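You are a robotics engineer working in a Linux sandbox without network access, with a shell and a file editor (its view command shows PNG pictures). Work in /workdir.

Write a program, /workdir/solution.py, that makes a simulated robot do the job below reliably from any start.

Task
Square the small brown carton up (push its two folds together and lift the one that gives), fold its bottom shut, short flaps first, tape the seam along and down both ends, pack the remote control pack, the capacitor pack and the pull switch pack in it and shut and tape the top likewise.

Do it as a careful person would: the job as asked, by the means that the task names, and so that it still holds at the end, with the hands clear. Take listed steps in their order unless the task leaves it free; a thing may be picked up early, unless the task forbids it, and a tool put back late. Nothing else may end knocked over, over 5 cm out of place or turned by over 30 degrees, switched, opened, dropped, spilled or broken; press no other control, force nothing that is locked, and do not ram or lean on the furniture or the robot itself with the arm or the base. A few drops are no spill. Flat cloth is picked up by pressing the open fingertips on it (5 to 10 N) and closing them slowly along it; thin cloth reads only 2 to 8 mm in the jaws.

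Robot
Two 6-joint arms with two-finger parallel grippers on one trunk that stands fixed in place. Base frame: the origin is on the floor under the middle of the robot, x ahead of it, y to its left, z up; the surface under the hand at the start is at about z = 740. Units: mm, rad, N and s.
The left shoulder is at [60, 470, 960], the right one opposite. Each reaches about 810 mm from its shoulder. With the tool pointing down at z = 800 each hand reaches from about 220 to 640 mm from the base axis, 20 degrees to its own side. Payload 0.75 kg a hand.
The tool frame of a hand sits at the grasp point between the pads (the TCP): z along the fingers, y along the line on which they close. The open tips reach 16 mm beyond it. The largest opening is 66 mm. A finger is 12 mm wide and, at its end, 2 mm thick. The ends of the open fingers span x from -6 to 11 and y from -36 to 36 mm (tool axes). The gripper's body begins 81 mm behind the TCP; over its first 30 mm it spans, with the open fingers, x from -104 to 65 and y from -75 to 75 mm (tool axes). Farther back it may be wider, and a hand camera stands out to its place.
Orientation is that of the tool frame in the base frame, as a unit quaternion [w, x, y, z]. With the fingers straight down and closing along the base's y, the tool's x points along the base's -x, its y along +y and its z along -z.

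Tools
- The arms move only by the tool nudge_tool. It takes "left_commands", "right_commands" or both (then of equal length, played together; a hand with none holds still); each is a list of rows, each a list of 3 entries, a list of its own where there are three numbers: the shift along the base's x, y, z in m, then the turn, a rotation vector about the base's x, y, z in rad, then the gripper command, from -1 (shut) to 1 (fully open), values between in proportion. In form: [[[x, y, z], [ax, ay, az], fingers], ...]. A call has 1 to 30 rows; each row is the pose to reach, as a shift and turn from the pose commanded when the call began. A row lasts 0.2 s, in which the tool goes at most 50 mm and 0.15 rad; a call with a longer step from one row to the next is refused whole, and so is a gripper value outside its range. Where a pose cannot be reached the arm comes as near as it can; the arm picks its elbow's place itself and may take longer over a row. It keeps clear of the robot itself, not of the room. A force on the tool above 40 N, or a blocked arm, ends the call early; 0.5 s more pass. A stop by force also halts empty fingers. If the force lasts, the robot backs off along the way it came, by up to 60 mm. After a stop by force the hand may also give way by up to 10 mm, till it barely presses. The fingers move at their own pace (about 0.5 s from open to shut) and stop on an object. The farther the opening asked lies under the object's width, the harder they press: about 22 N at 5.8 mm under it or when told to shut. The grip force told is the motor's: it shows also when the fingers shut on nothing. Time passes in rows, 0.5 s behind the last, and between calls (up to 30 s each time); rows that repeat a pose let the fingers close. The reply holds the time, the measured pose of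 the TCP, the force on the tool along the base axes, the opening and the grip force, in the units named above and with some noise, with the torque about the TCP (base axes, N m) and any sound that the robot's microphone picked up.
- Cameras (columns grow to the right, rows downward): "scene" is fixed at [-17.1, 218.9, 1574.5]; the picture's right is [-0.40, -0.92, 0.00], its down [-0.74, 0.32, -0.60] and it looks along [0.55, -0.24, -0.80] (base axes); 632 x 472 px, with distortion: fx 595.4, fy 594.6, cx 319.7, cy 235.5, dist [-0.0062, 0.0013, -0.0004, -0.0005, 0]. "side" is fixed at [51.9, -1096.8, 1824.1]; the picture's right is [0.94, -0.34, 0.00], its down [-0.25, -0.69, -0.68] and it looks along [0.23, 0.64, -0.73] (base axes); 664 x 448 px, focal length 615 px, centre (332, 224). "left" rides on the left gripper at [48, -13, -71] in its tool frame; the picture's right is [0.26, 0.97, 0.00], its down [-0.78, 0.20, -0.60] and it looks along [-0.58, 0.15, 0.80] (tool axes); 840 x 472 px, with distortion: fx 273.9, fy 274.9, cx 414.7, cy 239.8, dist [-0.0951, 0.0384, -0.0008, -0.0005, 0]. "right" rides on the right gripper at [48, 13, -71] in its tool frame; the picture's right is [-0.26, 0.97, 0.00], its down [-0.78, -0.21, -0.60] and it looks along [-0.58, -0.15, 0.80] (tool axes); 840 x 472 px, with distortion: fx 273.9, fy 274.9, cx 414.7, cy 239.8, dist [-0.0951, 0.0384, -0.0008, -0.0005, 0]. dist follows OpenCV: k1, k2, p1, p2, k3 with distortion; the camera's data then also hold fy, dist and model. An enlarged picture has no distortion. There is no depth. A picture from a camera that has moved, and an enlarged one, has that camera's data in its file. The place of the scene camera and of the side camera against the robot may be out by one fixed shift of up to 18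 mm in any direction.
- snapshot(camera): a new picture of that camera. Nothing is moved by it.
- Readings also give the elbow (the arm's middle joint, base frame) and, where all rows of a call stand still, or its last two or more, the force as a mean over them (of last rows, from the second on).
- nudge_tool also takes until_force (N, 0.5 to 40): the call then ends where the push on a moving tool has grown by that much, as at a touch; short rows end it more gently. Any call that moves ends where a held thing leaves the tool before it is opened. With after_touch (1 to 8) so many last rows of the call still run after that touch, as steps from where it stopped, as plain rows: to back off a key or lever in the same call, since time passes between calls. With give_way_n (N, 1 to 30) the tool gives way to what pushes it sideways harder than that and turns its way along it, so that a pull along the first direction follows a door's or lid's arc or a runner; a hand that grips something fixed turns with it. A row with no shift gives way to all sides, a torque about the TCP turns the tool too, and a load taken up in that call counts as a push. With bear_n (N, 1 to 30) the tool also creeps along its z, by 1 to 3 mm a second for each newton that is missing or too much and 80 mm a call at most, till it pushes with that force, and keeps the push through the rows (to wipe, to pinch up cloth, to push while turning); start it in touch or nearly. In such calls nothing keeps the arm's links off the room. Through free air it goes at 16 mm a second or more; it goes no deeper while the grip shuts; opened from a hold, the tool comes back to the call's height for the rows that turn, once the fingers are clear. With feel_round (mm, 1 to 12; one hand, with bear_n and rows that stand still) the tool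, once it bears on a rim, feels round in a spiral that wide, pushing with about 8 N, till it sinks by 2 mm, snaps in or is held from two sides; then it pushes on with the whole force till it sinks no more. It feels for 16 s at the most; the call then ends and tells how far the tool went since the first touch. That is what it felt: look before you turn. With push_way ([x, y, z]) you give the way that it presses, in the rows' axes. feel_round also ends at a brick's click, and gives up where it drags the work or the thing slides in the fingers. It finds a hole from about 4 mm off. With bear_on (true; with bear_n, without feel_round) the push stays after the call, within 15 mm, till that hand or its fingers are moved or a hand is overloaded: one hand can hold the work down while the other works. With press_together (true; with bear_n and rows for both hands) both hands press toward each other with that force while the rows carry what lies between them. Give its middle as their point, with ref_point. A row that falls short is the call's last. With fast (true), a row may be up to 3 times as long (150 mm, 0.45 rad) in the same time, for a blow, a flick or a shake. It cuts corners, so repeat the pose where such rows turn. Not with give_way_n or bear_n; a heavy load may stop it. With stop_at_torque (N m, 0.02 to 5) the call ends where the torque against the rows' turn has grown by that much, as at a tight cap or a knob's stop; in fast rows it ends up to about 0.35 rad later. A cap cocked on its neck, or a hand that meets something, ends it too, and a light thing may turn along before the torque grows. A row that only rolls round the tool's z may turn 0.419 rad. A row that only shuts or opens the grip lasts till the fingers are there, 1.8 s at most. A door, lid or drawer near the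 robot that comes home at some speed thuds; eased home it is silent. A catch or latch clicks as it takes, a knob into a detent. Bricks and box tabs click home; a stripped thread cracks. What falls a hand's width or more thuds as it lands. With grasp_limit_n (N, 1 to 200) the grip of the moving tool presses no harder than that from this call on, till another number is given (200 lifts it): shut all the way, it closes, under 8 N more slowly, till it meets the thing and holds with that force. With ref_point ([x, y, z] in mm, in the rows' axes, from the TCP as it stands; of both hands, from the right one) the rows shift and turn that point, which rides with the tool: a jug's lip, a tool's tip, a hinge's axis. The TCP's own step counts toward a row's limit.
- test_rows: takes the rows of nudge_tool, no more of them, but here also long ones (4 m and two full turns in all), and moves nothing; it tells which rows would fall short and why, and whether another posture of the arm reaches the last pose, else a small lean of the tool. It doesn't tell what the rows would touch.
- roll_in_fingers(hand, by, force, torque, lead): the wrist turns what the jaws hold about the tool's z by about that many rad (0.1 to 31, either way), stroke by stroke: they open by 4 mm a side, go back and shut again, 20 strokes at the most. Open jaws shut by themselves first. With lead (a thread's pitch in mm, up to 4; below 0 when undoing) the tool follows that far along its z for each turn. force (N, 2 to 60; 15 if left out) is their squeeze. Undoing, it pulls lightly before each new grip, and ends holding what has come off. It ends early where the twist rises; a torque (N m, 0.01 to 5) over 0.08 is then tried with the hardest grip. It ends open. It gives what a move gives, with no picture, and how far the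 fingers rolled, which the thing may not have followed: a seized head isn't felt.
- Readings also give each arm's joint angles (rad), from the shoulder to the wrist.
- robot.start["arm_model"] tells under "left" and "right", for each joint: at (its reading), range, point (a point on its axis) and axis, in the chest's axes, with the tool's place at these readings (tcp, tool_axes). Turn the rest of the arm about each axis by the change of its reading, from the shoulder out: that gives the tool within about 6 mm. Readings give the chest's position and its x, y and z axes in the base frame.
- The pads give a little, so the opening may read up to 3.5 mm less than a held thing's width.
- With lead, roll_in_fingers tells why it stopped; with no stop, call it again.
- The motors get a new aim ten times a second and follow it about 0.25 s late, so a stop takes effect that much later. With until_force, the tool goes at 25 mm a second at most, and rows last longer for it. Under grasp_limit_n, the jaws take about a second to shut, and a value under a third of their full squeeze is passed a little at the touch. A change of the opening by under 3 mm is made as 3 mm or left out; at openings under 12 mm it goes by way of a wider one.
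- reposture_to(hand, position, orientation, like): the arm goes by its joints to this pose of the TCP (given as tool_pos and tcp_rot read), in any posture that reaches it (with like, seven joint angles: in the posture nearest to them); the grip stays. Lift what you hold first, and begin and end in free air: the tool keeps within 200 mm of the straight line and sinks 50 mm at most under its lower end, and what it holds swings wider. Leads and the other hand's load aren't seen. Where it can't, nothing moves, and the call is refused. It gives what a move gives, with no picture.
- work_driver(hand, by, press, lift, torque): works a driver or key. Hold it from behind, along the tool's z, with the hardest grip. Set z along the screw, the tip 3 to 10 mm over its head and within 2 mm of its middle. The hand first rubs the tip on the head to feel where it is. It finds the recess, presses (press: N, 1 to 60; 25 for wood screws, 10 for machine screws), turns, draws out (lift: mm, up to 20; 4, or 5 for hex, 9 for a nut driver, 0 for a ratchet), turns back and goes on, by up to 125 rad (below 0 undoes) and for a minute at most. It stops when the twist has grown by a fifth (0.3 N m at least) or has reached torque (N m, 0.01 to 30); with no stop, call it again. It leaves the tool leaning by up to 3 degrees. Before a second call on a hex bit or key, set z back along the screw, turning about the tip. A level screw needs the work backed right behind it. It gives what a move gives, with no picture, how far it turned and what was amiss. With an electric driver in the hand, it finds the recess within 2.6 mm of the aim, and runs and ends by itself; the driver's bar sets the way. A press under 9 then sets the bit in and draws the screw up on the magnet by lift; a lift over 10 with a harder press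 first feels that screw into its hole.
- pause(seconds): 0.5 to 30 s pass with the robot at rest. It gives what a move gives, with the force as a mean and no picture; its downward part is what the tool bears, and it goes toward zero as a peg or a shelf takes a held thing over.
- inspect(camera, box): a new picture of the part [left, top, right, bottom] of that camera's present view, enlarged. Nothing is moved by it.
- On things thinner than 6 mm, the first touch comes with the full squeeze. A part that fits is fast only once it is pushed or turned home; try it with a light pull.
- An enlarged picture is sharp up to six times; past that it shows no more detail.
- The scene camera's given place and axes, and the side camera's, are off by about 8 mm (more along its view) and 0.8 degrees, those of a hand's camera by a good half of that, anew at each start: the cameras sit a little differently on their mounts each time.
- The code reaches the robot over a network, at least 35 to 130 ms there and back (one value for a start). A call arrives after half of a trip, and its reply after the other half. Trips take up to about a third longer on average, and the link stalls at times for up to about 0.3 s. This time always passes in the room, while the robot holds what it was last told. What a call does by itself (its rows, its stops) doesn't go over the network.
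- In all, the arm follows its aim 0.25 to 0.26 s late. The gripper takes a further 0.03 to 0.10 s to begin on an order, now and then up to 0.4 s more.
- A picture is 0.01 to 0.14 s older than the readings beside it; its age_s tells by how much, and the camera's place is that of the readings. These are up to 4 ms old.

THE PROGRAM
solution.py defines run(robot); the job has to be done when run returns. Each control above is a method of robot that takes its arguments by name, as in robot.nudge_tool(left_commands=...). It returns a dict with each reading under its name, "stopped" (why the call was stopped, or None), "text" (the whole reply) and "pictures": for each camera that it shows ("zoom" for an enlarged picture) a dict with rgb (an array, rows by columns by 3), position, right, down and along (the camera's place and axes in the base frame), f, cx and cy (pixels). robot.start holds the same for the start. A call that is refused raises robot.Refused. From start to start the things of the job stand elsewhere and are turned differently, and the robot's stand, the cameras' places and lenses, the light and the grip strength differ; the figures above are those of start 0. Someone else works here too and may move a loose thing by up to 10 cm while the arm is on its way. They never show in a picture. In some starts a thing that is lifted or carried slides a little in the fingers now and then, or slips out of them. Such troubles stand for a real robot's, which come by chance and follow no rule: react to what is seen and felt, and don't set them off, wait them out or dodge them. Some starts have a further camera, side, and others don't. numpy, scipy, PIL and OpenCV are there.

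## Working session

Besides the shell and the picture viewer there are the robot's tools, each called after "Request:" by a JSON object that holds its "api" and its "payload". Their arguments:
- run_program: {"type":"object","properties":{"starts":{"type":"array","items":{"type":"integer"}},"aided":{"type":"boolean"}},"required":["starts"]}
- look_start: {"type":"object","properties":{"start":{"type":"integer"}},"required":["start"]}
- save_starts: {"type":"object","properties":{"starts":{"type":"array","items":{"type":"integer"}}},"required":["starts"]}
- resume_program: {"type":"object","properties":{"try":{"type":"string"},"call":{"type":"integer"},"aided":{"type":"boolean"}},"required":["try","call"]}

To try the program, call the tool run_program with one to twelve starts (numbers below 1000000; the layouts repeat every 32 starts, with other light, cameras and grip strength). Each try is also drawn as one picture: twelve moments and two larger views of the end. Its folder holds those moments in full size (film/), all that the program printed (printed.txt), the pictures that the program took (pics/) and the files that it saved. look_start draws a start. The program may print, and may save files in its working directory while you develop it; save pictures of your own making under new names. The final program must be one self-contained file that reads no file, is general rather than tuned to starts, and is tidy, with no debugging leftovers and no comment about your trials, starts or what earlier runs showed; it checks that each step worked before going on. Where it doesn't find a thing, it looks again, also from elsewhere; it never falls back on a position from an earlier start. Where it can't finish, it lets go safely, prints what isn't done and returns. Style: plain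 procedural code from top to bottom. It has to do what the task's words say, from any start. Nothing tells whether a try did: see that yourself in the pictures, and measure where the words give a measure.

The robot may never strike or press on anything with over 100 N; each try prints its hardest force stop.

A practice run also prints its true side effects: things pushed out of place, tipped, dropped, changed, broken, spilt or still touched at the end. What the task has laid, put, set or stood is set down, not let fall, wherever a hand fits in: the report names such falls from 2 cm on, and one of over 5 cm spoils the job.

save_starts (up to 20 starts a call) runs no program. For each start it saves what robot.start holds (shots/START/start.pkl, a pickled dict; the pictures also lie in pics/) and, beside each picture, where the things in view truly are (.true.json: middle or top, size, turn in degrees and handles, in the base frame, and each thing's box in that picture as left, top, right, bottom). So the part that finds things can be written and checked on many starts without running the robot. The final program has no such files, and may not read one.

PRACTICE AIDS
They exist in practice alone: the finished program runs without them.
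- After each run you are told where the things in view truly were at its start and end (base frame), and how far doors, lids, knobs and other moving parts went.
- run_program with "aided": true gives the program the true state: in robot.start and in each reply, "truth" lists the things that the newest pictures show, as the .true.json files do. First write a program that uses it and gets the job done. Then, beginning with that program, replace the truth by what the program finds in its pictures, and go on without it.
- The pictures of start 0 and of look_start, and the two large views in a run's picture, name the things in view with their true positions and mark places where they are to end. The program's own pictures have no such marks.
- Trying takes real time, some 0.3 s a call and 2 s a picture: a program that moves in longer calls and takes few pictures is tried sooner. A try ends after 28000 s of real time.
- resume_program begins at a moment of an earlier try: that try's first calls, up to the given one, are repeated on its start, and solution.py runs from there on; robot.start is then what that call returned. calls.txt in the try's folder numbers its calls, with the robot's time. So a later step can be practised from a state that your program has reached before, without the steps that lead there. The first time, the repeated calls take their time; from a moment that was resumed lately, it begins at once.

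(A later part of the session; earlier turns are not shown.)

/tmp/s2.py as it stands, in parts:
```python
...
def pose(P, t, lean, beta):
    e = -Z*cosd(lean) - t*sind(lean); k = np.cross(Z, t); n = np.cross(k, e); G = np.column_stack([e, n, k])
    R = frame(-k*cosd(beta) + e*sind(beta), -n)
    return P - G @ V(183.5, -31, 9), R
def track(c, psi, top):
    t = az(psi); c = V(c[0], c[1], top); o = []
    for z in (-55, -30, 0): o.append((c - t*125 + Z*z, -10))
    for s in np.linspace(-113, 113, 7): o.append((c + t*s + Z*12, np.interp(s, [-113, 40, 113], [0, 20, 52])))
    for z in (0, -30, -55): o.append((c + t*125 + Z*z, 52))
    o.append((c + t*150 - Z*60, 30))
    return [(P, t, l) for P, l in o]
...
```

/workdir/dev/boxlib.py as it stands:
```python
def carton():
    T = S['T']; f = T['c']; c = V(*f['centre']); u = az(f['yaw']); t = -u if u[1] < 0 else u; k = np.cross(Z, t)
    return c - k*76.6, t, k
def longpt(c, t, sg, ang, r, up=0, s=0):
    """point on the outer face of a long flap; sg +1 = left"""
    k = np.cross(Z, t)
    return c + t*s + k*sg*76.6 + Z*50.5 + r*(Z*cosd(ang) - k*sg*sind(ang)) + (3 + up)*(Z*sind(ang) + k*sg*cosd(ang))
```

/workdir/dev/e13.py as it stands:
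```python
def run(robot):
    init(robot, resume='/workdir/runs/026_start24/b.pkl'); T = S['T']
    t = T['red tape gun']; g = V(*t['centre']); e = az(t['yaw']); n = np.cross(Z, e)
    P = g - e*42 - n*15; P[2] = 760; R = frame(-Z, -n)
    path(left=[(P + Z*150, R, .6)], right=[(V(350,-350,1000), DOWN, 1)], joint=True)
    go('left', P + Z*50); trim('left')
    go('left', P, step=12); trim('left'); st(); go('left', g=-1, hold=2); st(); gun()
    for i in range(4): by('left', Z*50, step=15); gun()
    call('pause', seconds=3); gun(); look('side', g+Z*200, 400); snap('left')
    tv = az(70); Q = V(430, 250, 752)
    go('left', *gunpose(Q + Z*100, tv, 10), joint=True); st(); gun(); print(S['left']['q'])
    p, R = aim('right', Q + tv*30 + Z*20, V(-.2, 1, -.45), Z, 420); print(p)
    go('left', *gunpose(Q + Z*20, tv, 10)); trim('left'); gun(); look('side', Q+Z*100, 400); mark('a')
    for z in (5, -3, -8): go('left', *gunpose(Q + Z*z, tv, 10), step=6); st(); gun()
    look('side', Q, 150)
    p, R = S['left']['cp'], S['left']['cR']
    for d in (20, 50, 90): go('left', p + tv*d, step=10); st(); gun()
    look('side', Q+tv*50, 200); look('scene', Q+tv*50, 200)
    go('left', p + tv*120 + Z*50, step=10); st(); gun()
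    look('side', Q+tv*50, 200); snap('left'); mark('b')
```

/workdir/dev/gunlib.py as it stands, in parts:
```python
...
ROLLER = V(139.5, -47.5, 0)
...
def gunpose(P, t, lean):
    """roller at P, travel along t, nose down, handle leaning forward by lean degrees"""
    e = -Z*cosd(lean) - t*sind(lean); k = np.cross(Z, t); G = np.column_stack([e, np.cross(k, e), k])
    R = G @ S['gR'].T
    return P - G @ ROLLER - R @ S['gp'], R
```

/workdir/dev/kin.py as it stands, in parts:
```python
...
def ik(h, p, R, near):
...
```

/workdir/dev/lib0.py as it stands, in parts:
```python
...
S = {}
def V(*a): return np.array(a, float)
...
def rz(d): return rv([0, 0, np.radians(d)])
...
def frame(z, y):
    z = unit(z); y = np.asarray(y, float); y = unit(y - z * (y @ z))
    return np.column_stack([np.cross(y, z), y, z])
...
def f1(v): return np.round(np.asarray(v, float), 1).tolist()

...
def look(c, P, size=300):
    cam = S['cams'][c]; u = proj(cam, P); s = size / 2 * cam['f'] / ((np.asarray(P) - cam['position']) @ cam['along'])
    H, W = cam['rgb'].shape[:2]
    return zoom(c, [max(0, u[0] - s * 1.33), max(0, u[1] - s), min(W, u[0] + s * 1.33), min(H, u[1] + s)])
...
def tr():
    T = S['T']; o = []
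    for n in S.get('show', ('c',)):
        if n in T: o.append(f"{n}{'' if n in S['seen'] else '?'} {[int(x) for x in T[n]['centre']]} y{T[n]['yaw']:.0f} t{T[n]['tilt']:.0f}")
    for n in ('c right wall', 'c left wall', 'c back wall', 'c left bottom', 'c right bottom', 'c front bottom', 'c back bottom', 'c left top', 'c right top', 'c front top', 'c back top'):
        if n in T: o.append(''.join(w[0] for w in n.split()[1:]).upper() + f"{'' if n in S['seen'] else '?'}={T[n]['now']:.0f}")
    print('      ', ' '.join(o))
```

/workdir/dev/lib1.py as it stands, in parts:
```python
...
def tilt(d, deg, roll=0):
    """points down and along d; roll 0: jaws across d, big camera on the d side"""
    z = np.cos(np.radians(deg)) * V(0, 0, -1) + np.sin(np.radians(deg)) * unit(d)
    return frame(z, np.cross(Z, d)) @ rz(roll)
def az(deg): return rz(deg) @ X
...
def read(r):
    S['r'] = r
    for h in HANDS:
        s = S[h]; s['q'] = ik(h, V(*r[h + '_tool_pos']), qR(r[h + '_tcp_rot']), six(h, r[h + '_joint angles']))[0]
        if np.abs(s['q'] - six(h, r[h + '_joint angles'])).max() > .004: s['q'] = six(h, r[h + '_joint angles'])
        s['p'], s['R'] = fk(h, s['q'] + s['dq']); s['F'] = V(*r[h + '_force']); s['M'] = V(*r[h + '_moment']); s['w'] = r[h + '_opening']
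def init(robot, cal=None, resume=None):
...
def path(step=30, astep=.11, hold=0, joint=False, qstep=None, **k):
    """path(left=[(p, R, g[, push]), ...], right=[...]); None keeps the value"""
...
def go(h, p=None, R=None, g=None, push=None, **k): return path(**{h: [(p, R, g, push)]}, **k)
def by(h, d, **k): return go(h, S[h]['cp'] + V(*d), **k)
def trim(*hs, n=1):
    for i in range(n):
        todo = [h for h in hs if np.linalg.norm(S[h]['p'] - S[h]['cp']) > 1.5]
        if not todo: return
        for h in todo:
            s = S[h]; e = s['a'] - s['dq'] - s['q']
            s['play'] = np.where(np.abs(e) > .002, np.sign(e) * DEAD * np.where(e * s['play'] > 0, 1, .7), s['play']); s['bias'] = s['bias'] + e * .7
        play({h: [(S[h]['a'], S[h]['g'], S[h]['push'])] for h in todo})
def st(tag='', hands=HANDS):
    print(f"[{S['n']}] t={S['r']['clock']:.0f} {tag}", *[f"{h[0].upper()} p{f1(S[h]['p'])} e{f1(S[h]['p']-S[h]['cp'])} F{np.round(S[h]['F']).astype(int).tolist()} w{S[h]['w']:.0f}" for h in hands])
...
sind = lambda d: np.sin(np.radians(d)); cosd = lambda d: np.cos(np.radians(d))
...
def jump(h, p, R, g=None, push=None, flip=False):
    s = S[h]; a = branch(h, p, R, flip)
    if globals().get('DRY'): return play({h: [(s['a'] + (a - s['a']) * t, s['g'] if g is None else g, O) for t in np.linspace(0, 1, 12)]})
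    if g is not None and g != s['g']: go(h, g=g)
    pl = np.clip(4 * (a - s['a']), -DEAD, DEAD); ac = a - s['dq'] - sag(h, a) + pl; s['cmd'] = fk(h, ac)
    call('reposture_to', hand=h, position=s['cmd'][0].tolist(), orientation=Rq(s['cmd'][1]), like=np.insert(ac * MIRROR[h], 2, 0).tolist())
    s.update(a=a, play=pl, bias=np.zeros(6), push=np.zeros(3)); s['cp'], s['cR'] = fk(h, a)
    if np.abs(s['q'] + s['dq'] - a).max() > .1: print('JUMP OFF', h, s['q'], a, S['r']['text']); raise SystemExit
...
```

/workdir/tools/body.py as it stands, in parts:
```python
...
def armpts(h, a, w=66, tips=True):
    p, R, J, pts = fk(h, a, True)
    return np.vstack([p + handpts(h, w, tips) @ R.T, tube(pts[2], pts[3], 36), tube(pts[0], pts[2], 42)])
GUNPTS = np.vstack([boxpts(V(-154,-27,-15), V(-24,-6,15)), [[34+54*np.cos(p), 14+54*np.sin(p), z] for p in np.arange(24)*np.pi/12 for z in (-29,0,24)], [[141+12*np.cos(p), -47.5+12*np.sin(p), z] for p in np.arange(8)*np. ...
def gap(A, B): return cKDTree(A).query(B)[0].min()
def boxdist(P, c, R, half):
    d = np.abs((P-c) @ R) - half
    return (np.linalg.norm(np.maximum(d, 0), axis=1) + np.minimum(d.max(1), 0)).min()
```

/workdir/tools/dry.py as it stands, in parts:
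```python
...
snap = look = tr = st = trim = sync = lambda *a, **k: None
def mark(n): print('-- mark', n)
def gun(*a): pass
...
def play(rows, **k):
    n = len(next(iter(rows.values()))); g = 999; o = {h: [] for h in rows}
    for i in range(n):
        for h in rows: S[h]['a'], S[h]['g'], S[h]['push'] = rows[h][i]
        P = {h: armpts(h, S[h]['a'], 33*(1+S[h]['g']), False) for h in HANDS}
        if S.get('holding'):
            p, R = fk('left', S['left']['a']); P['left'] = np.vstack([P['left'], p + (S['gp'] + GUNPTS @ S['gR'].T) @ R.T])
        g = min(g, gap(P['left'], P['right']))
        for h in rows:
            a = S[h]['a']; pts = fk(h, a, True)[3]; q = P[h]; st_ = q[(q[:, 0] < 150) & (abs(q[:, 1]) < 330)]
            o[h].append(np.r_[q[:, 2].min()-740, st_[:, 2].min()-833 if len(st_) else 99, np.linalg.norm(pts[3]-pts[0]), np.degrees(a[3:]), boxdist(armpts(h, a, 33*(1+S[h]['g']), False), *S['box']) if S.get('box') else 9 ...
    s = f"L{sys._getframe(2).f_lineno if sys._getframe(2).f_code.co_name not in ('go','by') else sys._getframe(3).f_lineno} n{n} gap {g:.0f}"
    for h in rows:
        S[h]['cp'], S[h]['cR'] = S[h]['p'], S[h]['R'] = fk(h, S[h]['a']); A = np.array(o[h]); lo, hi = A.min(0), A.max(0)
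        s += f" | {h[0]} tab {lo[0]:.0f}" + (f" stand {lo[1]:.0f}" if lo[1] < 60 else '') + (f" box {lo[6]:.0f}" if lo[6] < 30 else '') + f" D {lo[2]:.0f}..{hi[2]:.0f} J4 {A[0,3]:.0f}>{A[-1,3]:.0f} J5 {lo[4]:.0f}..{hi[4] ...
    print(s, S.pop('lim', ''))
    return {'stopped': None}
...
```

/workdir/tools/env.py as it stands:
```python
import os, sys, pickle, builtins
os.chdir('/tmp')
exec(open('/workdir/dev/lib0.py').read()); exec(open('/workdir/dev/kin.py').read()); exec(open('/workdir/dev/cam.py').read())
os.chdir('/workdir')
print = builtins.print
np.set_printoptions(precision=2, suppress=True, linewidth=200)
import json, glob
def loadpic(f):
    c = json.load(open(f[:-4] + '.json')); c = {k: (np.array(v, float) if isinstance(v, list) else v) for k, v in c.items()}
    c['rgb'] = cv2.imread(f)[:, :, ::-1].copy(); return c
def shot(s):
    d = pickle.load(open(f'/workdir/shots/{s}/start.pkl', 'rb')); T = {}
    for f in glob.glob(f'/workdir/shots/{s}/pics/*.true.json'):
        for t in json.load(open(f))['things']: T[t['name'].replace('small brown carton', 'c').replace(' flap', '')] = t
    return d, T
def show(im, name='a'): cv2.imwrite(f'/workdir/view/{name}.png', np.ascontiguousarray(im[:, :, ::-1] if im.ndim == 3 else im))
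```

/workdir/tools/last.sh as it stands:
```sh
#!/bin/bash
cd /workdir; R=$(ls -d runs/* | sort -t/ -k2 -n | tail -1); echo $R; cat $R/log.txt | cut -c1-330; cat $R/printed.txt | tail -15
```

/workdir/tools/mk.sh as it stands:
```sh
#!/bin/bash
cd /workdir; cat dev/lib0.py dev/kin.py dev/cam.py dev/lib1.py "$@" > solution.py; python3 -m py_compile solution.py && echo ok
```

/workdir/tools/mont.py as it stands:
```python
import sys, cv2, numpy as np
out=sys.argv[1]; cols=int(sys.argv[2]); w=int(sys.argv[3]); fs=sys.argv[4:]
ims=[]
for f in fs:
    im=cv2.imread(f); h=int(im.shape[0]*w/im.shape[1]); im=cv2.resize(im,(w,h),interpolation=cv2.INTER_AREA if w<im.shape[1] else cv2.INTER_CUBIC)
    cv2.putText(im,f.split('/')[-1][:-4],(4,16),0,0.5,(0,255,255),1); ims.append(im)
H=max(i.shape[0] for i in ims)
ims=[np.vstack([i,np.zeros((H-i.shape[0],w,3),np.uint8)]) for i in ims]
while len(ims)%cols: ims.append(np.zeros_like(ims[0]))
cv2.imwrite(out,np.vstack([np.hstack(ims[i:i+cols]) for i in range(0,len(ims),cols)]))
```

View /workdir/view/a.png

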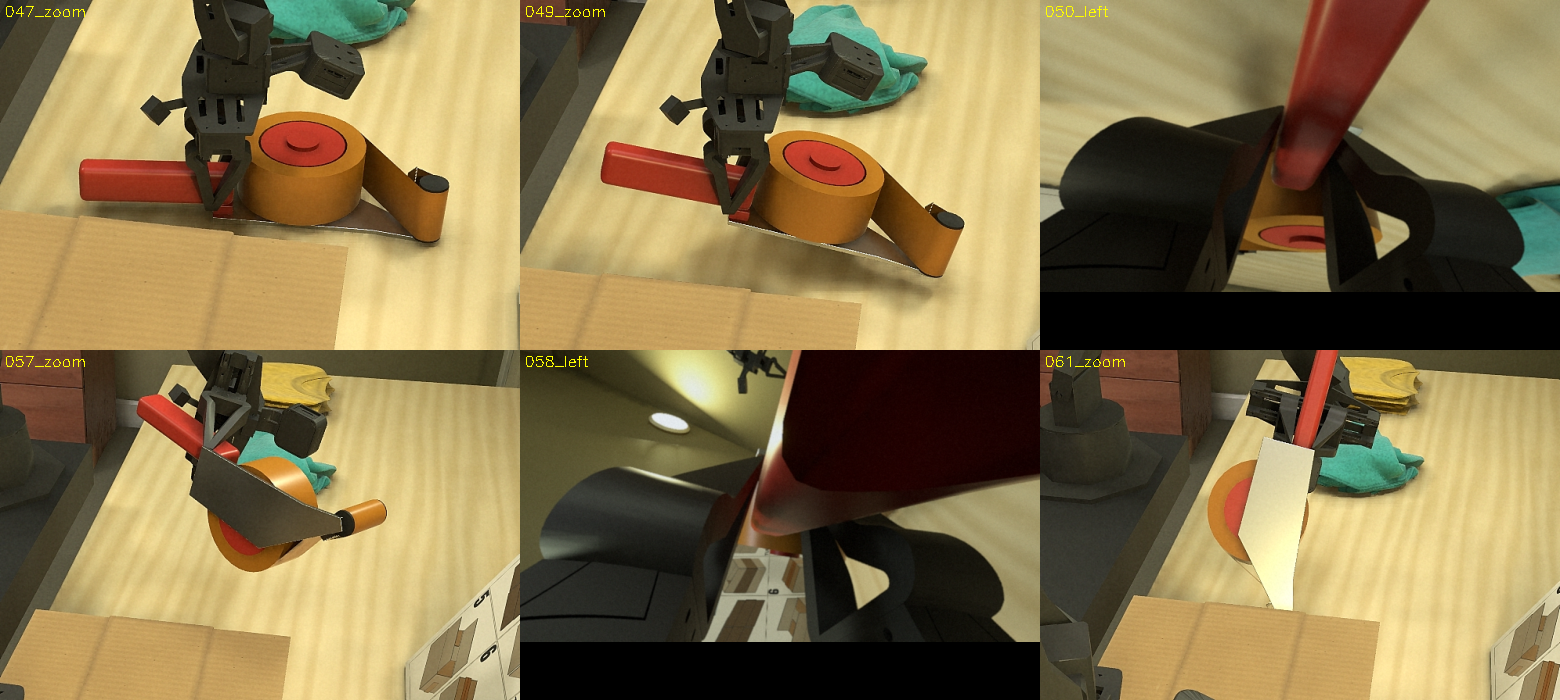

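```bash
cd /workdir; python3 - <<'EOF'
s=open('tools/dry.py').read()
s=s.replace("boxdist(armpts(h, a, 33*(1+S[h]['g']), False), *S['box'])","boxdist(q, *S['box'])")
open('tools/dry.py','w').write(s)
EOF
cat >> dev/gunlib.py <<'EOF'
def nominal(beta=38):
    S['gR'] = V([-cosd(beta), 0, sind(beta)], [0, 1, 0], [-sind(beta), 0, -cosd(beta)]).T; S['gp'] = -S['gR'] @ V(-43, -16.5, -7); S['holding'] = 1
def hold(c, t, s, up, F=0, w=1, d=0, a=52, tl=42):
    """right hand, open, one tip on each long flap"""
    k = np.cross(Z, t); R = tilt(rz(a) @ t, tl, 180)
    return (c + t*s + k*d + Z*(53 + 4 + up) - R @ V(0, 0, 16), R, w, -Z*F)
EOF
cat > dev/e20.py <<'EOF'
def run(robot):
    init(robot, resume='/workdir/runs/040_start24/b.pkl'); T = S['T']
    c, t, k = carton(); S['box'] = (c - Z*15, np.column_stack([t, k, Z]), V(113, 78, 112))
    path(left=[(S['left']['cp'] + V(0, 60, 70),)], right=[(S['right']['cp'] + V(0, -30, 70),)])
    G = T['red tape gun']; g = V(*G['centre']); e = az(G['yaw']); n = np.cross(Z, e)
    P = g - e*42 - n*16.5; P[2] = 762; R = frame(-Z, n)
    jump('left', P + Z*150, R, .6)
    go('left', P + Z*50); trim('left')
    go('left', P, step=12); trim('left'); st(); go('left', g=-1, hold=2, grasp_limit_n=11); st(); gun()
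    for i in range(3): by('left', Z*45, step=12); gun()
    go('left', g=-1, hold=3, grasp_limit_n=200); gun(); print(S['r']['left_gripper_force'])
    by('left', Z*100, step=20); gun()
    if globals().get('DRY'): nominal()
    mark('a')
    go('left', *gunpose(V(360, 300, 960), az(10), 30)); go('left', *gunpose(V(250, 230, 960), t, 0)); st(); gun()
    go('right', *hold(c, t, 70, 70)); trim('right')
    for u, F in ((25, 2), (8, 6), (0, 10), (0, 14)): go('right', *hold(c, t, 70, u, F), step=8); st(); tr()
    c, t, k = carton(); S['box'] = (c - Z*37, np.column_stack([t, k, Z]), V(113, 78, 90))
    path(left=[gunpose(c - t*160 + k*130 + Z*80, t, -5), gunpose(c - t*150, t, -5)]); trim('left'); st(); gun(); tr()
    look('side', c + Z*80, 450); look('scene', c + Z*80, 450); snap('right'); mark('b')
EOF
python3 tools/dry.py dev/gunlib.py dev/boxlib.py dev/e20.py | tail -13;  tools/mk.sh dev/gunlib.py dev/boxlib.py dev/e20.py
```

```text
L11 n4 gap 291 | l tab 162 D 374..374 J4 0>0 J5 59..59 J6 -33>-33 
22.9
L114 n5 gap 285 | l tab 182 D 382..421 J4 0>0 J5 63..78 J6 -33>-33 
-- mark a
L15 n19 gap 285 | l tab 118 D 433..503 J4 -3>-57 J5 82..106 J6 -37>-119 
L15 n9 gap 234 | l tab 200 D 354..459 J4 -55>38 J5 45..91 J6 -120>-232 LIMIT left [-1.31 -0.57  2.07  0.67  0.99 -4.05] 359
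L16 n5 gap 136 | r tab 183 D 549..600 J4 34>36 J5 72..78 J6 116>121 
L17 n6 gap 136 | r tab 183 box -8 D 587..598 J4 36>38 J5 70..77 J6 120>114 
L17 n3 gap 142 | r tab 183 box -25 D 583..586 J4 38>38 J5 67..69 J6 114>112 
L17 n1 gap 147 | r tab 183 box -33 D 581..581 J4 39>39 J5 66..66 J6 111>111 
L17 n1 gap 147 | r tab 183 box -33 D 581..581 J4 39>39 J5 66..66 J6 111>111 
L19 n16 gap 41 | l tab 113 box 25 D 370..560 J4 42>47 J5 59..76 J6 -237>-241 LIMIT left [-1.48  0.61  0.98  0.82  1.09 -4.21] 560
-- mark b
ok
```

```bash
cd /workdir; cat > /tmp/s3.py <<'EOF'
exec(open('/tmp/s2.py').read().split('import sys')[0])
import json
for top in (918, 846):
  for (psi, cx, cy) in ((56, 346, 40), (40, 350, 0), (45, 340, 20), (35, 350, -10)):
    a = None; o = []
    for P, t, l in track((cx, cy), psi, top):
        p, R = pose(P, t, l, 41); a, D = ik('left', p, R, V(0,0,0,.5,1,-.5) if a is None else a); o.append(np.r_[np.degrees(a[3:]), D])
    o = np.array(o).round().astype(int); print(top, psi, cx, cy, '\n   J4', o[:, 0], '\n   J5', o[:, 1], '\n   J6', o[:, 2], 'D', o[:, 3].max())
r = []
for s in range(25):
    import pickle
    for f in ('scene', 'side', 'left', 'right'):
        try: d = json.load(open(f'/workdir/shots/{s}/pics/000_{f}.true.json'))
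        except Exception: continue
        d = [t for t in (d if isinstance(d, list) else d['things']) if 'gun' in t['name']]
        if d:
            g = V(*d[0]['centre']) + rz(d[0]['yaw']) @ V(-42, -16.5, 0); r.append((s, round(d[0]['yaw'] - np.degrees(np.arctan2(g[1]-470, g[0]-60))))); break
print(r)
EOF
python3 /tmp/s3.py
```

```text
918 56 346 40 
   J4 [ 45  44  42  37  33  26  14  -4 -50 -75 -76 -80 -83 -61] 
   J5 [67 71 76 64 54 45 38 33 37 53 54 53 53 35] 
   J6 [-55 -51 -46 -52 -52 -48 -38 -21  19  39  42  49  54  42] D 589
918 40 350 0 
   J4 [ 42  40  37  27  18   5 -10 -26 -53 -68 -69 -71 -73 -56] 
   J5 [53 57 61 53 46 41 39 41 51 65 66 64 63 49] 
   J6 [-47 -43 -39 -37 -31 -20  -6   8  26  31  33  38  42  41] D 563
918 45 340 20 
   J4 [ 44  42  40  32  25  13  -2 -20 -53 -71 -72 -74 -76 -59] 
   J5 [57 61 65 56 47 41 37 37 46 61 62 61 60 44] 
   J6 [-52 -48 -44 -44 -40 -30 -16   1  26  36  38  43  48  43] D 564
918 35 350 -10 
   J4 [ 40  38  35  23  12  -2 -17 -30 -53 -66 -67 -68 -70 -55] 
   J5 [49 52 57 50 44 41 41 45 57 70 71 69 67 54] 
   J6 [-44 -40 -36 -31 -23 -11   3  14  27  27  28  33  37  40] D 553
846 56 346 40 
   J4 [ 50  48  46  42  40  34  21  -6 -68 -85 -86 -90 -93 -81] 
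   J5 [59 61 65 53 43 33 25 20 30 51 52 52 52 31] 
   J6 [-66 -62 -58 -62 -63 -58 -45 -18  41  56  58  65  70  65] D 561
846 40 350 0 
   J4 [ 49  46  43  34  24   8 -15 -35 -62 -74 -74 -76 -78 -66] 
   J5 [45 47 51 41 33 28 26 30 45 61 62 61 60 43] 
   J6 [-58 -54 -50 -46 -38 -23  -1  19  41  44  45  50  53  55] D 533
846 45 340 20 
   J4 [ 51  48  45  38  32  19  -4 -30 -65 -78 -78 -81 -83 -71] 
   J5 [49 52 55 45 36 28 24 25 40 58 59 58 58 39] 
   J6 [-63 -59 -55 -54 -49 -37 -15  12  43  49  51  56  61  60] D 534
846 35 350 -10 
   J4 [ 49  45  42  29  17  -2 -23 -39 -61 -71 -71 -73 -74 -63] 
   J5 [40 43 46 38 31 28 29 34 50 66 67 65 64 48] 
   J6 [-56 -51 -46 -40 -28 -10  10  26  40  39  40  44  48  52] D 534
[(0, 38), (1, 45), (2, 61), (3, 25), (4, 47), (5, 45), (6, 30), (8, 26), (9, 44), (10, 34), (11, 14), (13, 41), (14, 29), (15, 49), (17, 33), (18, 48), (19, 20), (20, 16), (21, 36), (22, 41), (23, 34)]
```

```bash
cd /workdir; python3 - <<'EOF'
s=open('dev/gunlib.py').read()
s=s.replace("def nominal(beta=38)","def nominal(beta=41)").replace("V([-cosd(beta), 0, sind(beta)], [0, 1, 0], [-sind(beta), 0, -cosd(beta)])","V([cosd(beta), 0, sind(beta)], [0, -1, 0], [sind(beta), 0, -cosd(beta)])")
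open('dev/gunlib.py','w').write(s)
s=open('dev/e20.py').read()
s=s.replace("R = frame(-Z, n)","R = frame(-Z, -n)").replace("go('left', *gunpose(V(360, 300, 960), az(10), 30)); go('left', *gunpose(V(250, 230, 960), t, 0));","go('left', *gunpose(V(400, 330, 900), az(90), 0), joint=True); go('left', *gunpose(V(260, 230, 980), t, 0));")
open('dev/e20.py','w').write(s)
EOF
python3 tools/dry.py dev/gunlib.py dev/boxlib.py dev/e20.py | tail -19;  tools/mk.sh dev/gunlib.py dev/boxlib.py dev/e20.py
```

```text
L8 n4 gap 293 | l tab 77 D 352..371 J4 0>0 J5 43..57 J6 147>147 
L9 n5 gap 324 | l tab 27 D 348..351 J4 0>0 J5 35..41 J6 147>147 
L9 n3 gap 342 | l tab 27 D 348..348 J4 0>0 J5 35..35 J6 147>147 
L114 n4 gap 322 | l tab 38 D 348..351 J4 0>0 J5 36..42 J6 147>147 
L114 n4 gap 304 | l tab 83 D 353..360 J4 0>0 J5 44..50 J6 147>147 
L114 n4 gap 291 | l tab 128 D 363..374 J4 0>0 J5 53..59 J6 147>147 
L11 n4 gap 291 | l tab 162 D 374..374 J4 0>0 J5 59..59 J6 147>147 
22.9
L114 n5 gap 284 | l tab 182 D 382..421 J4 0>0 J5 63..78 J6 147>147 
-- mark a
L15 n30 gap 232 | l tab 117 D 363..419 J4 1>42 J5 48..77 J6 140>-61 
L15 n7 gap 206 | l tab 158 D 361..387 J4 40>32 J5 49..60 J6 -57>-43 
L16 n5 gap 129 | r tab 183 D 549..600 J4 34>36 J5 72..78 J6 116>121 
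L17 n6 gap 130 | r tab 183 box -8 D 587..598 J4 36>38 J5 70..77 J6 120>114 
L17 n3 gap 141 | r tab 183 box -25 D 583..586 J4 38>38 J5 67..69 J6 114>112 
L17 n1 gap 147 | r tab 183 box -33 D 581..581 J4 39>39 J5 66..66 J6 111>111 
L17 n1 gap 147 | r tab 183 box -33 D 581..581 J4 39>39 J5 66..66 J6 111>111 
L19 n16 gap 41 | l tab 113 box 25 D 396..567 J4 36>43 J5 62..79 J6 -50>-57 
-- mark b
ok
```

Request:
{"api": "resume_program", "payload": {"try": "040_start24", "call": 103, "aided": true}}

```text
start 24: the program ran to its end; ended at 328 s after 25 calls; force stops 0; side effects: spares carton back bottom is still touched; spares carton front bottom is still touched; tape gun is still touched; picture: runs/042_start24/film.png
truly, at the start (base frame, mm): small brown carton middle [378.0, 115.0, 742.0], turned -90.0 degrees; remote control pack middle [573.0, -40.0, 755.0], turned -91.0 degrees; small brown carton inside top [333.0, 115.0, 818.0], turned -90.0 degrees; capacitor pack middle [573.0, -215.0, 759.0], turned -88.0 degrees; pull switch pack middle [483.0, -225.0, 757.0], turned -91.0 degrees; small brown carton left bottom flap middle [293.0, 150.0, 748.0], turned to 0.0 degrees (shut 90.0, open 0.0); small brown carton left wall middle [378.0, 150.0, 748.0], turned to 2.0 degrees (shut 90.0, open 0.0); small brown carton front bottom flap middle [289.0, 115.0, 742.0], turned to 0.0 degrees (shut 90.0, open 0.0); small brown carton back bottom flap middle [289.0, -35.0, 751.0], turned to 0.0 degrees (shut 90.0, open 0.0); small brown carton right bottom flap middle [293.0, -70.0, 744.0], turned to -0.0 degrees (shut 90.0, open 0.0); small brown carton back wall middle [378.0, -35.0, 751.0], turned to 178.0 degrees (shut 90.0, open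 0.0); small brown carton left top flap middle [463.0, 150.0, 748.0], turned to 0.0 degrees (shut 90.0, open 0.0); small brown carton right wall middle [378.0, -70.0, 744.0], turned to 2.0 degrees (shut 90.0, open 0.0); small brown carton front top flap middle [467.0, 115.0, 742.0], turned to 0.0 degrees (shut 90.0, open 0.0); small brown carton back top flap middle [467.0, -35.0, 751.0], turned to 0.0 degrees (shut 90.0, open 0.0); small brown carton right top flap middle [463.0, -70.0, 744.0], turned to -0.0 degrees (shut 90.0, open 0.0)
truly, at the end (base frame, mm): small brown carton middle [286.0, 81.0, 866.0], turned -124.0 degrees; remote control pack middle [573.0, -40.0, 755.0], turned -91.0 degrees; small brown carton inside top [350.0, 37.0, 911.0], turned -124.0 degrees; capacitor pack middle [573.0, -215.0, 759.0], turned -88.0 degrees; pull switch pack middle [483.0, -225.0, 757.0], turned -91.0 degrees; small brown carton left bottom flap middle [390.0, 97.0, 913.0], turned to 90.0 degrees (shut 90.0, open 0.0); small brown carton front bottom flap middle [318.0, 59.0, 917.0], turned to 90.3 degrees (shut 90.0, open 0.0); red tape gun middle [232.0, -136.0, 999.0], turned 62.0 degrees; small brown carton back bottom flap middle [380.0, 13.0, 917.0], turned to 90.3 degrees (shut 90.0, open 0.0); small brown carton left wall middle [412.0, 128.0, 866.0], turned to 88.7 degrees (shut 90.0, open 0.0); small brown carton back wall middle [411.0, -9.0, 866.0], turned to 91.3 degrees (shut 90.0, open 0.0); small brown carton right bottom flap middle [308.0, -25.0, 913.0], turned to 90.0 degrees (shut 90.0, open 0.0); small brown carton left top flap middle [412.0, 128.0, 782.0], turned to -0.0 degrees (shut 90.0, open 0.0); small brown carton front top flap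 middle [286.0, 81.0, 778.0], turned to -0.6 degrees (shut 90.0, open 0.0); small brown carton back top flap middle [410.0, -8.0, 778.0], turned to 2.1 degrees (shut 90.0, open 0.0); small brown carton right wall middle [286.0, -56.0, 866.0], turned to 88.7 degrees (shut 90.0, open 0.0)
truly, parts that move: small brown carton left bottom flap turns from 90 (shut) to 0 (open) degrees: 0 at the start, 0 to 90 on the way, 90 at the end; small brown carton left wall turns from 90 (shut) to 0 (open) degrees: 2 at the start, 2 to 88.7 on the way, 88.7 at the end; small brown carton front bottom flap turns from 90 (shut) to 0 (open) degrees: 0 at the start, 0 to 90.3 on the way, 90.3 at the end; small brown carton back bottom flap turns from 90 (shut) to 0 (open) degrees: 0 at the start, 0 to 90.3 on the way, 90.3 at the end; small brown carton right bottom flap turns from 90 (shut) to 0 (open) degrees: -0 at the start, -0 to 90 on the way, 90 at the end; small brown carton back wall turns from 90 (shut) to 0 (open) degrees: 178 at the start, 91.3 to 178 on the way, 91.3 at the end; small brown carton left top flap turns from 90 (shut) to 0 (open) degrees: 0 at the start, 0 to 0 on the way, -0 at the end; small brown carton right wall turns from 90 (shut) to 0 (open) degrees: 2 at the start, 2 to 88.7 on the way, 88.7 at the end
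```

```bash
cd /workdir; tools/last.sh | sed 's/LW=[0-9]* BW=[0-9]* //; s/LT=.*//' | cut -c1-200; R=$(ls -d runs/* | tail -1); rm view/a.png; python3 tools/mont.py view/a.png 3 520 $(ls $R/pics/*.png | tail -3)
```

```text
runs/042_start24
[109] t=297  L p[379.1, 331.2, 762.7] e[-0.4, -0.2, 0.7] F[2, 0, 2] w53 R p[399.2, -34.4, 1058.4] e[-0.3, 1.8, 4.9] F[3, 3, -2] w0
[110] t=300  L p[377.4, 330.2, 760.8] e[-2.1, -1.2, -1.2] F[-1, 0, 2] w22 R p[399.1, -34.6, 1059.5] e[-0.3, 1.5, 6.0] F[4, 2, 0] w0
      gun  beta -0 pry -1.0 lean -0.1 tcp in gun [-44.5, -16.9, -8.2] roller [563.8, 333.8, 769.0] axis [-0.  0.  1.] res 1.0 w 22.0
      gun  beta 13 pry -0.9 lean -2.7 tcp in gun [-46.3, -16.2, -9.2] roller [563.5, 335.1, 771.3] axis [0.23 0.08 0.97] res 0.9 w 22.0
      gun  beta 29 pry -1.3 lean 0.5 tcp in gun [-48.4, -17.0, -9.5] roller [549.6, 332.7, 767.5] axis [0.48 0.08 0.87] res 0.8 w 22.0
      gun  beta 46 pry -0.2 lean 1.2 tcp in gun [-49.9, -17.0, -11.3] roller [518.3, 323.2, 763.2] axis [0.72 0.11 0.68] res 0.5 w 22.0
      gun  beta 47 pry -0.8 lean -3.0 tcp in gun [-50.2, -16.3, -11.7] roller [520.9, 326.5, 766.2] axis [0.71 0.18 0.68] res 0.5 w 21.7
32.3
      gun  beta 48 pry -0.4 lean 0.1 tcp in gun [-49.6, -16.5, -11.7] roller [513.2, 323.2, 857.3] axis [0.74 0.13 0.66] res 1.0 w 21.7
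MARK a call 115
[117] t=316  L p[249.8, 198.6, 1164.4] e[-2.5, 0.9, -4.7] F[0, -2, -7] w22 R p[399.4, -34.9, 1063.1] e[-0.0, 1.3, 9.6] F[1, 2, 0] w0
      gun  beta 48 pry -0.9 lean 0.8 tcp in gun [-50.7, -18.4, -14.0] roller [252.0, 232.1, 974.4] axis [-0.82  0.57  0.02] res 0.7 w 21.7
[120] t=320  L p[249.6, 198.8, 1167.1] e[-2.7, 1.1, -2.0] F[1, -1, -6] w22 R p[388.9, 89.8, 962.2] e[-0.0, 1.8, 2.3] F[8, 11, 4] w66
       c [284, 82, 866] y-124 t90 RW=89 LB=88 RB=89 FB=62 BB=65 
[121] t=322  L p[249.5, 198.8, 1167.5] e[-2.8, 1.1, -1.6] F[1, -1, -6] w22 R p[386.0, 91.4, 943.3] e[-3.0, 3.4, 0.4] F[2, 3, 8] w66
       c [286, 81, 866] y-124 t90 RW=89 LB=89 RB=89 FB=78 BB=82 
[122] t=322  L p[249.5, 198.6, 1167.8] e[-2.8, 0.9, -1.3] F[0, -1, -6] w22 R p[385.6, 91.8, 932.9] e[-3.4, 3.8, -2.0] F[-5, -4, 13] w66
       c [286, 81, 866] y-124 t90 RW=89 LB=90 RB=90 FB=90 BB=90 
[123] t=323  L p[249.5, 198.6, 1168.0] e[-2.8, 0.9, -1.1] F[0, -1, -6] w22 R p[385.4, 91.4, 932.9] e[-3.5, 3.4, -2.0] F[8, 13, 18] w66
       c [286, 81, 866] y-124 t90 RW=89 LB=90 RB=90 FB=90 BB=90 
[125] t=328  L p[252.1, -132.6, 1051.9] e[0.4, -0.7, -1.1] F[-1, 14, -8] w22 R p[385.7, 91.0, 932.2] e[-3.3, 3.0, -2.7] F[6, 10, 18] w66
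      gun  beta 48 pry -0.9 lean -1.3 tcp in gun [-51.6, -18.0, -15.0] roller [263.2, -85.8, 864.0] axis [-0.85  0.53  0.  ] res 0.6 w 21.7
       c [286, 81, 866] y-124 t90 RW=89 LB=90 RB=90 FB=90 BB=90 
MARK b call 128
```

View /workdir/view/a.png

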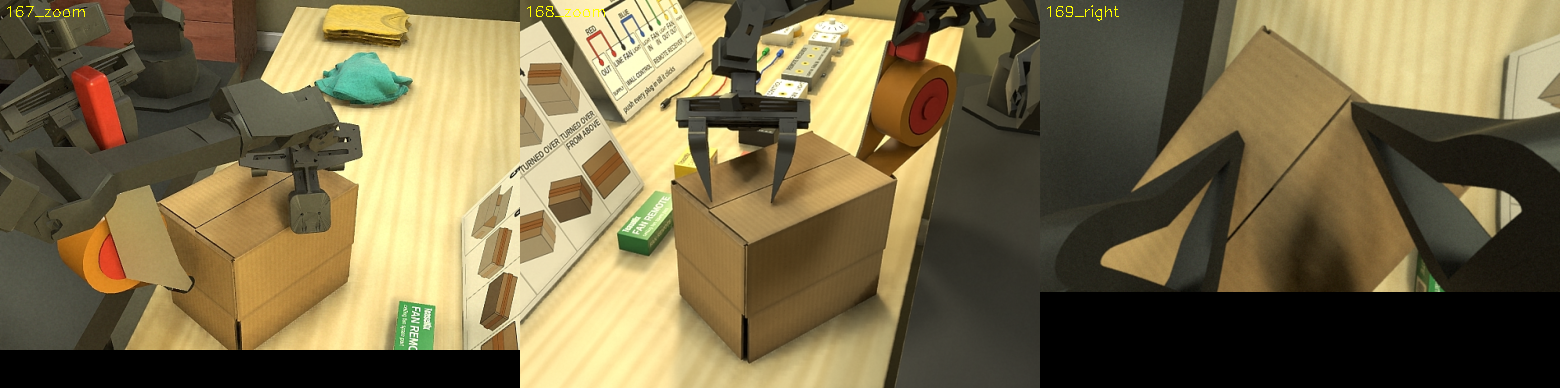

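```bash
cd /workdir
cat > dev/e21.py <<'EOF'
def run(robot):
    init(robot, resume='/workdir/runs/042_start24/b.pkl'); T = S['T']
    c, t, k = carton(); K = np.column_stack([t, k, Z])
    def G(s, z, lean, Fs=0, Fz=0, **kw):
        p, R = gunpose(c + t*s + Z*z, t, lean); go('left', p, R, None, t*Fs + Z*Fz, **{'step': 8, **kw})
        g = T['red tape gun']; s_ = S['left']; gun(); c2, t2, _ = carton()
        print('   want', s, z, lean, 'roller', f1((s_['p'] + s_['R'] @ (S['gp'] + S['gR'] @ ROLLER) - c2) @ K), 'F', np.round(s_['F'] @ K), 'carton', f1((c2 - c) @ K), round(np.degrees(np.arcsin(t2 @ k))), 'FB', T['c front bottom']['now'], [n for n in S['seen'] if 'tape' in n])
    G(-132, 0, -5); G(-125, 0, -5, 2); G(-125, 0, -5, 5); look('side', c - t*113, 160)
    G(-125, 20, -5, 5); G(-125, 40, -5, 5); look('side', c - t*113 + Z*30, 160)
    G(-125, 53, -5, 4); G(-122, 61, -5, 3, -3); G(-113, 65, -5, 1, -5); G(-95, 65, -5, 0, -6); G(-75, 65, -5, 0, -6); look('side', c - t*113 + Z*30, 200)
    mark('a')
EOF
tools/mk.sh dev/gunlib.py dev/boxlib.py dev/e21.py
```

```text
ok
```

Request:
{"api": "resume_program", "payload": {"try": "042_start24", "call": 128, "aided": true}}

```text
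start 24: the program ran to its end; ended at 337 s after 8 calls; force stops 1, the hardest at 40 N; side effects: spares carton back bottom is still touched; spares carton front bottom is still touched; tape gun is still touched; picture: runs/043_start24/film.png
truly, at the start (base frame, mm): small brown carton middle [378.0, 115.0, 742.0], turned -90.0 degrees; remote control pack middle [573.0, -40.0, 755.0], turned -91.0 degrees; small brown carton inside top [333.0, 115.0, 818.0], turned -90.0 degrees; capacitor pack middle [573.0, -215.0, 759.0], turned -88.0 degrees; pull switch pack middle [483.0, -225.0, 757.0], turned -91.0 degrees; small brown carton left bottom flap middle [293.0, 150.0, 748.0], turned to 0.0 degrees (shut 90.0, open 0.0); small brown carton left wall middle [378.0, 150.0, 748.0], turned to 2.0 degrees (shut 90.0, open 0.0); small brown carton front bottom flap middle [289.0, 115.0, 742.0], turned to 0.0 degrees (shut 90.0, open 0.0); small brown carton back bottom flap middle [289.0, -35.0, 751.0], turned to 0.0 degrees (shut 90.0, open 0.0); small brown carton right bottom flap middle [293.0, -70.0, 744.0], turned to -0.0 degrees (shut 90.0, open 0.0); small brown carton back wall middle [378.0, -35.0, 751.0], turned to 178.0 degrees (shut 90.0, open 0.0); small brown carton left top flap middle [463.0, 150.0, 748.0], turned to 0.0 degrees (shut 90.0, open 0.0); small brown carton right wall middle [378.0, -70.0, 744.0], turned to 2.0 degrees (shut 90.0, open 0.0); small brown carton front top flap middle [467.0, 115.0, 742.0], turned to 0.0 degrees (shut 90.0, open 0.0); small brown carton back top flap middle [467.0, -35.0, 751.0], turned to 0.0 degrees (shut 90.0, open 0.0); small brown carton right top flap middle [463.0, -70.0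, 744.0], turned to -0.0 degrees (shut 90.0, open 0.0)
truly, at the end (base frame, mm): small brown carton middle [292.0, 80.0, 866.0], turned -121.0 degrees; remote control pack middle [573.0, -40.0, 755.0], turned -91.0 degrees; small brown carton inside top [358.0, 41.0, 911.0], turned -121.0 degrees; capacitor pack middle [573.0, -215.0, 759.0], turned -88.0 degrees; pull switch pack middle [483.0, -225.0, 757.0], turned -91.0 degrees; small brown carton left bottom flap middle [393.0, 102.0, 914.0], turned to 89.5 degrees (shut 90.0, open 0.0); small brown carton front bottom flap middle [324.0, 61.0, 922.0], turned to 82.2 degrees (shut 90.0, open 0.0); red tape gun middle [249.0, -114.0, 1037.0], turned 61.0 degrees; small brown carton back bottom flap middle [387.0, 15.0, 920.0], turned to 85.0 degrees (shut 90.0, open 0.0); small brown carton left wall middle [414.0, 133.0, 866.0], turned to 87.4 degrees (shut 90.0, open 0.0); small brown carton back wall middle [420.0, -5.0, 866.0], turned to 92.6 degrees (shut 90.0, open 0.0); small brown carton right bottom flap middle [319.0, -26.0, 914.0], turned to 89.6 degrees (shut 90.0, open 0.0); small brown carton left top flap middle [414.0, 133.0, 782.0], turned to -0.0 degrees (shut 90.0, open 0.0); small brown carton front top flap middle [292.0, 80.0, 778.0], turned to 0.1 degrees (shut 90.0, open 0.0); small brown carton right wall middle [298.0, -58.0, 866.0], turned to 87.4 degrees (shut 90.0, open 0.0); small brown carton back top flap middle [419.0, -4.0, 778.0], turned to 1.4 degrees (shut 90.0, open 0.0)
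truly, parts that move: small brown carton left bottom flap turns from 90 (shut) to 0 (open) degrees: 0 at the start, 0 to 90 on the way, 89.5 at the end; small brown carton left wall turns from 90 (shut) to 0 (open) degrees: 2 at the start, 2 to 89.1 on the way, 87.4 at the end; small brown carton front bottom flap turns from 90 (shut) to 0 (open) degrees: 0 at the start, 0 to 90.3 on the way, 82.2 at the end; small brown carton back bottom flap turns from 90 (shut) to 0 (open) degrees: 0 at the start, 0 to 90.3 on the way, 85 at the end; small brown carton right bottom flap turns from 90 (shut) to 0 (open) degrees: -0 at the start, -0 to 90 on the way, 89.6 at the end; small brown carton back wall turns from 90 (shut) to 0 (open) degrees: 178 at the start, 90.9 to 178 on the way, 92.6 at the end; small brown carton left top flap turns from 90 (shut) to 0 (open) degrees: 0 at the start, 0 to 0 on the way, -0 at the end; small brown carton right wall turns from 90 (shut) to 0 (open) degrees: 2 at the start, 2 to 89.1 on the way, 87.4 at the end
```

```bash
cd /workdir; tools/last.sh | sed 's/LW=[0-9]* BW=[0-9]* //; s/LT=.*//; s/roller \[[^]]*\] axis.*res//' | cut -c1-200; R=$(ls -d runs/* | tail -1); rm view/a.png; python3 tools/mont.py view/a.png 3 520 $(ls $R/pics/*.png | tail -3)
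```

```text
runs/043_start24
   TEXT ['stopped in row 3 (left hand): the force on the tool passed its limit at 40 N (the readings are from after the stop); the commanded pose is now the measured one']
      gun  beta 48 pry -1.0 lean 3.0 tcp in gun [-51.1, -18.9, -14.1]  1.0 w 21.7
   want -132 0 -5 roller [-131.4, 7.2, -47.3] F [-1. -1. -3.] carton [0.0, 0.0, 0.0] 0 FB 84.9 ['red tape gun']
      gun  beta 48 pry -1.7 lean -2.1 tcp in gun [-51.7, -17.6, -14.6]  0.6 w 21.7
   want -125 0 -5 roller [-131.9, 15.2, -19.4] F [-6. -1. -8.] carton [0.0, 0.0, 0.0] 0 FB 84.0 ['red tape gun']
      gun  beta 48 pry -1.5 lean -0.6 tcp in gun [-51.5, -18.0, -14.3]  0.6 w 21.7
   want -125 0 -5 roller [-131.8, 6.3, -12.7] F [-16. -10.  -2.] carton [5.5, -4.1, 0.0] 2 FB 83.2 ['red tape gun']
      gun  beta 48 pry -2.3 lean -2.6 tcp in gun [-51.7, -17.3, -14.7]  0.8 w 21.7
   want -125 20 -5 roller [-134.2, 7.9, 14.9] F [ 7.  9. -9.] carton [5.5, -4.1, 0.0] 2 FB 82.8 ['red tape gun']
      gun  beta 48 pry -1.8 lean 0.0 tcp in gun [-51.6, -18.4, -14.2]  0.7 w 21.7
   want -125 40 -5 roller [-131.8, 3.7, 35.1] F [ 5.  8. -8.] carton [6.5, -5.4, 0.0] 3 FB 82.3 ['red tape gun']
   LIMIT left [-1.41  0.81  0.3   0.58  1.54 -0.64] 605
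```

View /workdir/view/a.png

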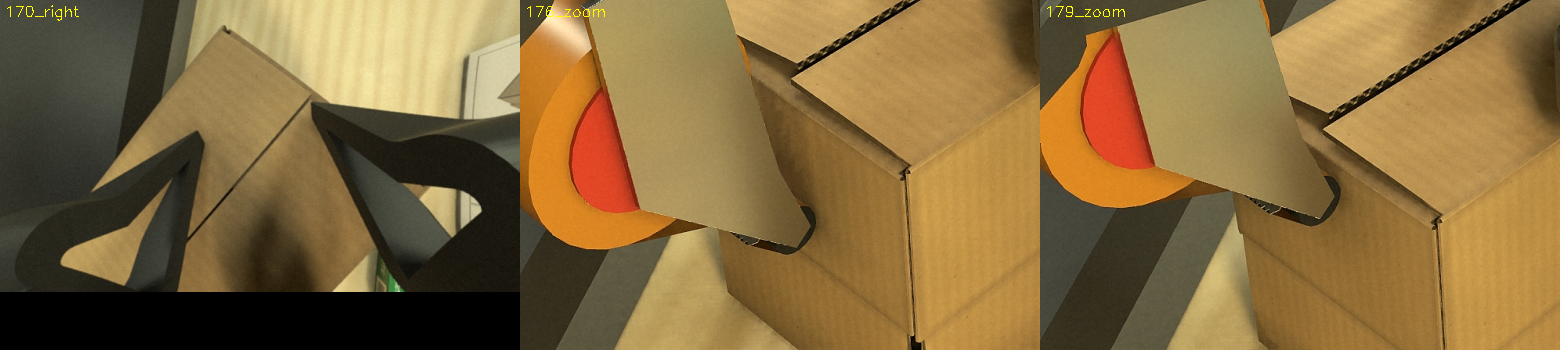

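```bash
cd /workdir
cat > /tmp/s4.py <<'EOF'
exec(open('/workdir/tools/env.py').read()); exec(open('/workdir/tools/body.py').read()); exec(open('/workdir/dev/lib1.py').read()); exec(open('/workdir/dev/gunlib.py').read())
def check(*a): pass
S['gR'] = V([cosd(48), 0, sind(48)], [0, -1, 0], [sind(48), 0, -cosd(48)]).T; S['gp'] = -S['gR'] @ V(-50, -17, -13)
def L(c, t, s, z, lean):
    p, R = gunpose(c + t*s + Z*z, t, lean); a, D = ik('left', p, R, V(0,0,0,.3,1,-.3)); return a, D, p, R
res = []
for zc in (866, 794):
  for psi in (25, 35, 45, 55):
    for cx, cy in ((320, 0), (320, 40), (320, 80), (350, 0), (350, 40), (350, 80), (380, 40), (380, 80), (380, 120)):
        c = V(cx, cy, zc); t = az(psi)
        tr_ = [L(c, t, *q) for q in ((-130, 5, 0), (-125, 53, 0), (-100, 65, 5), (-50, 65, 15), (0, 65, 25), (60, 65, 35), (113, 65, 50), (125, 53, 55), (125, 5, 55), (125, 5, 35))]
        Dl = max(x[1] for x in tr_); j5 = min(abs(np.degrees(x[0][4])) for x in tr_)
        if Dl > 580: continue
        best = None
        for s in (30, 60):
          for a_, tl in ((40, 30), (52, 30), (52, 42), (60, 42)):
            p, R = hold(c, t, s, 0, a=a_, tl=tl)[:2]; b, Dr = ik('right', p, R, V(0,0,0,.5,1,2))
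            if Dr > 560: continue
            PR = armpts('right', b); g = min(gap(PR, np.vstack([armpts('left', a, 22), p_ + (S['gp'] + GUNPTS @ S['gR'].T) @ R_.T])) for a, D, p_, R_ in tr_[:3])
            if best is None or g > best[0]: best = (round(g), s, a_, tl, round(Dr))
        if best and best[0] > 15: print(zc, psi, cx, cy, 'Dl', round(Dl), 'j5', round(j5), best)
EOF
python3 /tmp/s4.py
```

```text
866 35 320 0 Dl 557 j5 51 (45, 60, 60, 42, 499)
866 35 320 40 Dl 547 j5 48 (45, 60, 60, 42, 528)
866 35 320 80 Dl 541 j5 45 (45, 60, 60, 42, 559)
866 35 350 40 Dl 575 j5 47 (45, 60, 60, 42, 547)
866 35 350 80 Dl 569 j5 44 (19, 30, 60, 42, 549)
866 45 320 40 Dl 547 j5 46 (45, 60, 60, 42, 549)
866 45 320 80 Dl 514 j5 47 (19, 30, 60, 42, 551)
866 45 350 40 Dl 551 j5 49 (31, 60, 52, 42, 552)
866 45 380 40 Dl 557 j5 50 (19, 30, 60, 42, 559)
866 55 320 40 Dl 576 j5 41 (31, 60, 52, 42, 553)
794 25 320 80 Dl 579 j5 27 (45, 60, 60, 42, 529)
794 35 320 0 Dl 538 j5 38 (45, 60, 60, 42, 486)
794 35 320 40 Dl 528 j5 36 (45, 60, 60, 42, 516)
794 35 320 80 Dl 521 j5 34 (45, 60, 60, 42, 548)
794 35 350 0 Dl 566 j5 39 (45, 60, 60, 42, 506)
794 35 350 40 Dl 557 j5 36 (45, 60, 60, 42, 536)
794 35 350 80 Dl 551 j5 32 (31, 60, 52, 42, 554)
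794 35 380 80 Dl 580 j5 31 (19, 30, 60, 42, 556)
794 45 320 0 Dl 547 j5 34 (45, 60, 60, 42, 507)
794 45 320 40 Dl 511 j5 34 (45, 60, 60, 42, 537)
794 45 320 80 Dl 476 j5 33 (31, 60, 52, 42, 554)
794 45 350 0 Dl 552 j5 37 (45, 60, 60, 42, 528)
794 45 350 40 Dl 516 j5 36 (45, 60, 60, 42, 557)
794 45 350 80 Dl 489 j5 34 (19, 30, 60, 42, 557)
794 45 380 40 Dl 523 j5 37 (19, 30, 60, 42, 547)
794 55 320 0 Dl 579 j5 29 (44, 60, 60, 42, 529)
794 55 320 40 Dl 542 j5 28 (45, 60, 60, 42, 559)
794 55 350 40 Dl 547 j5 30 (19, 30, 60, 42, 549)
```

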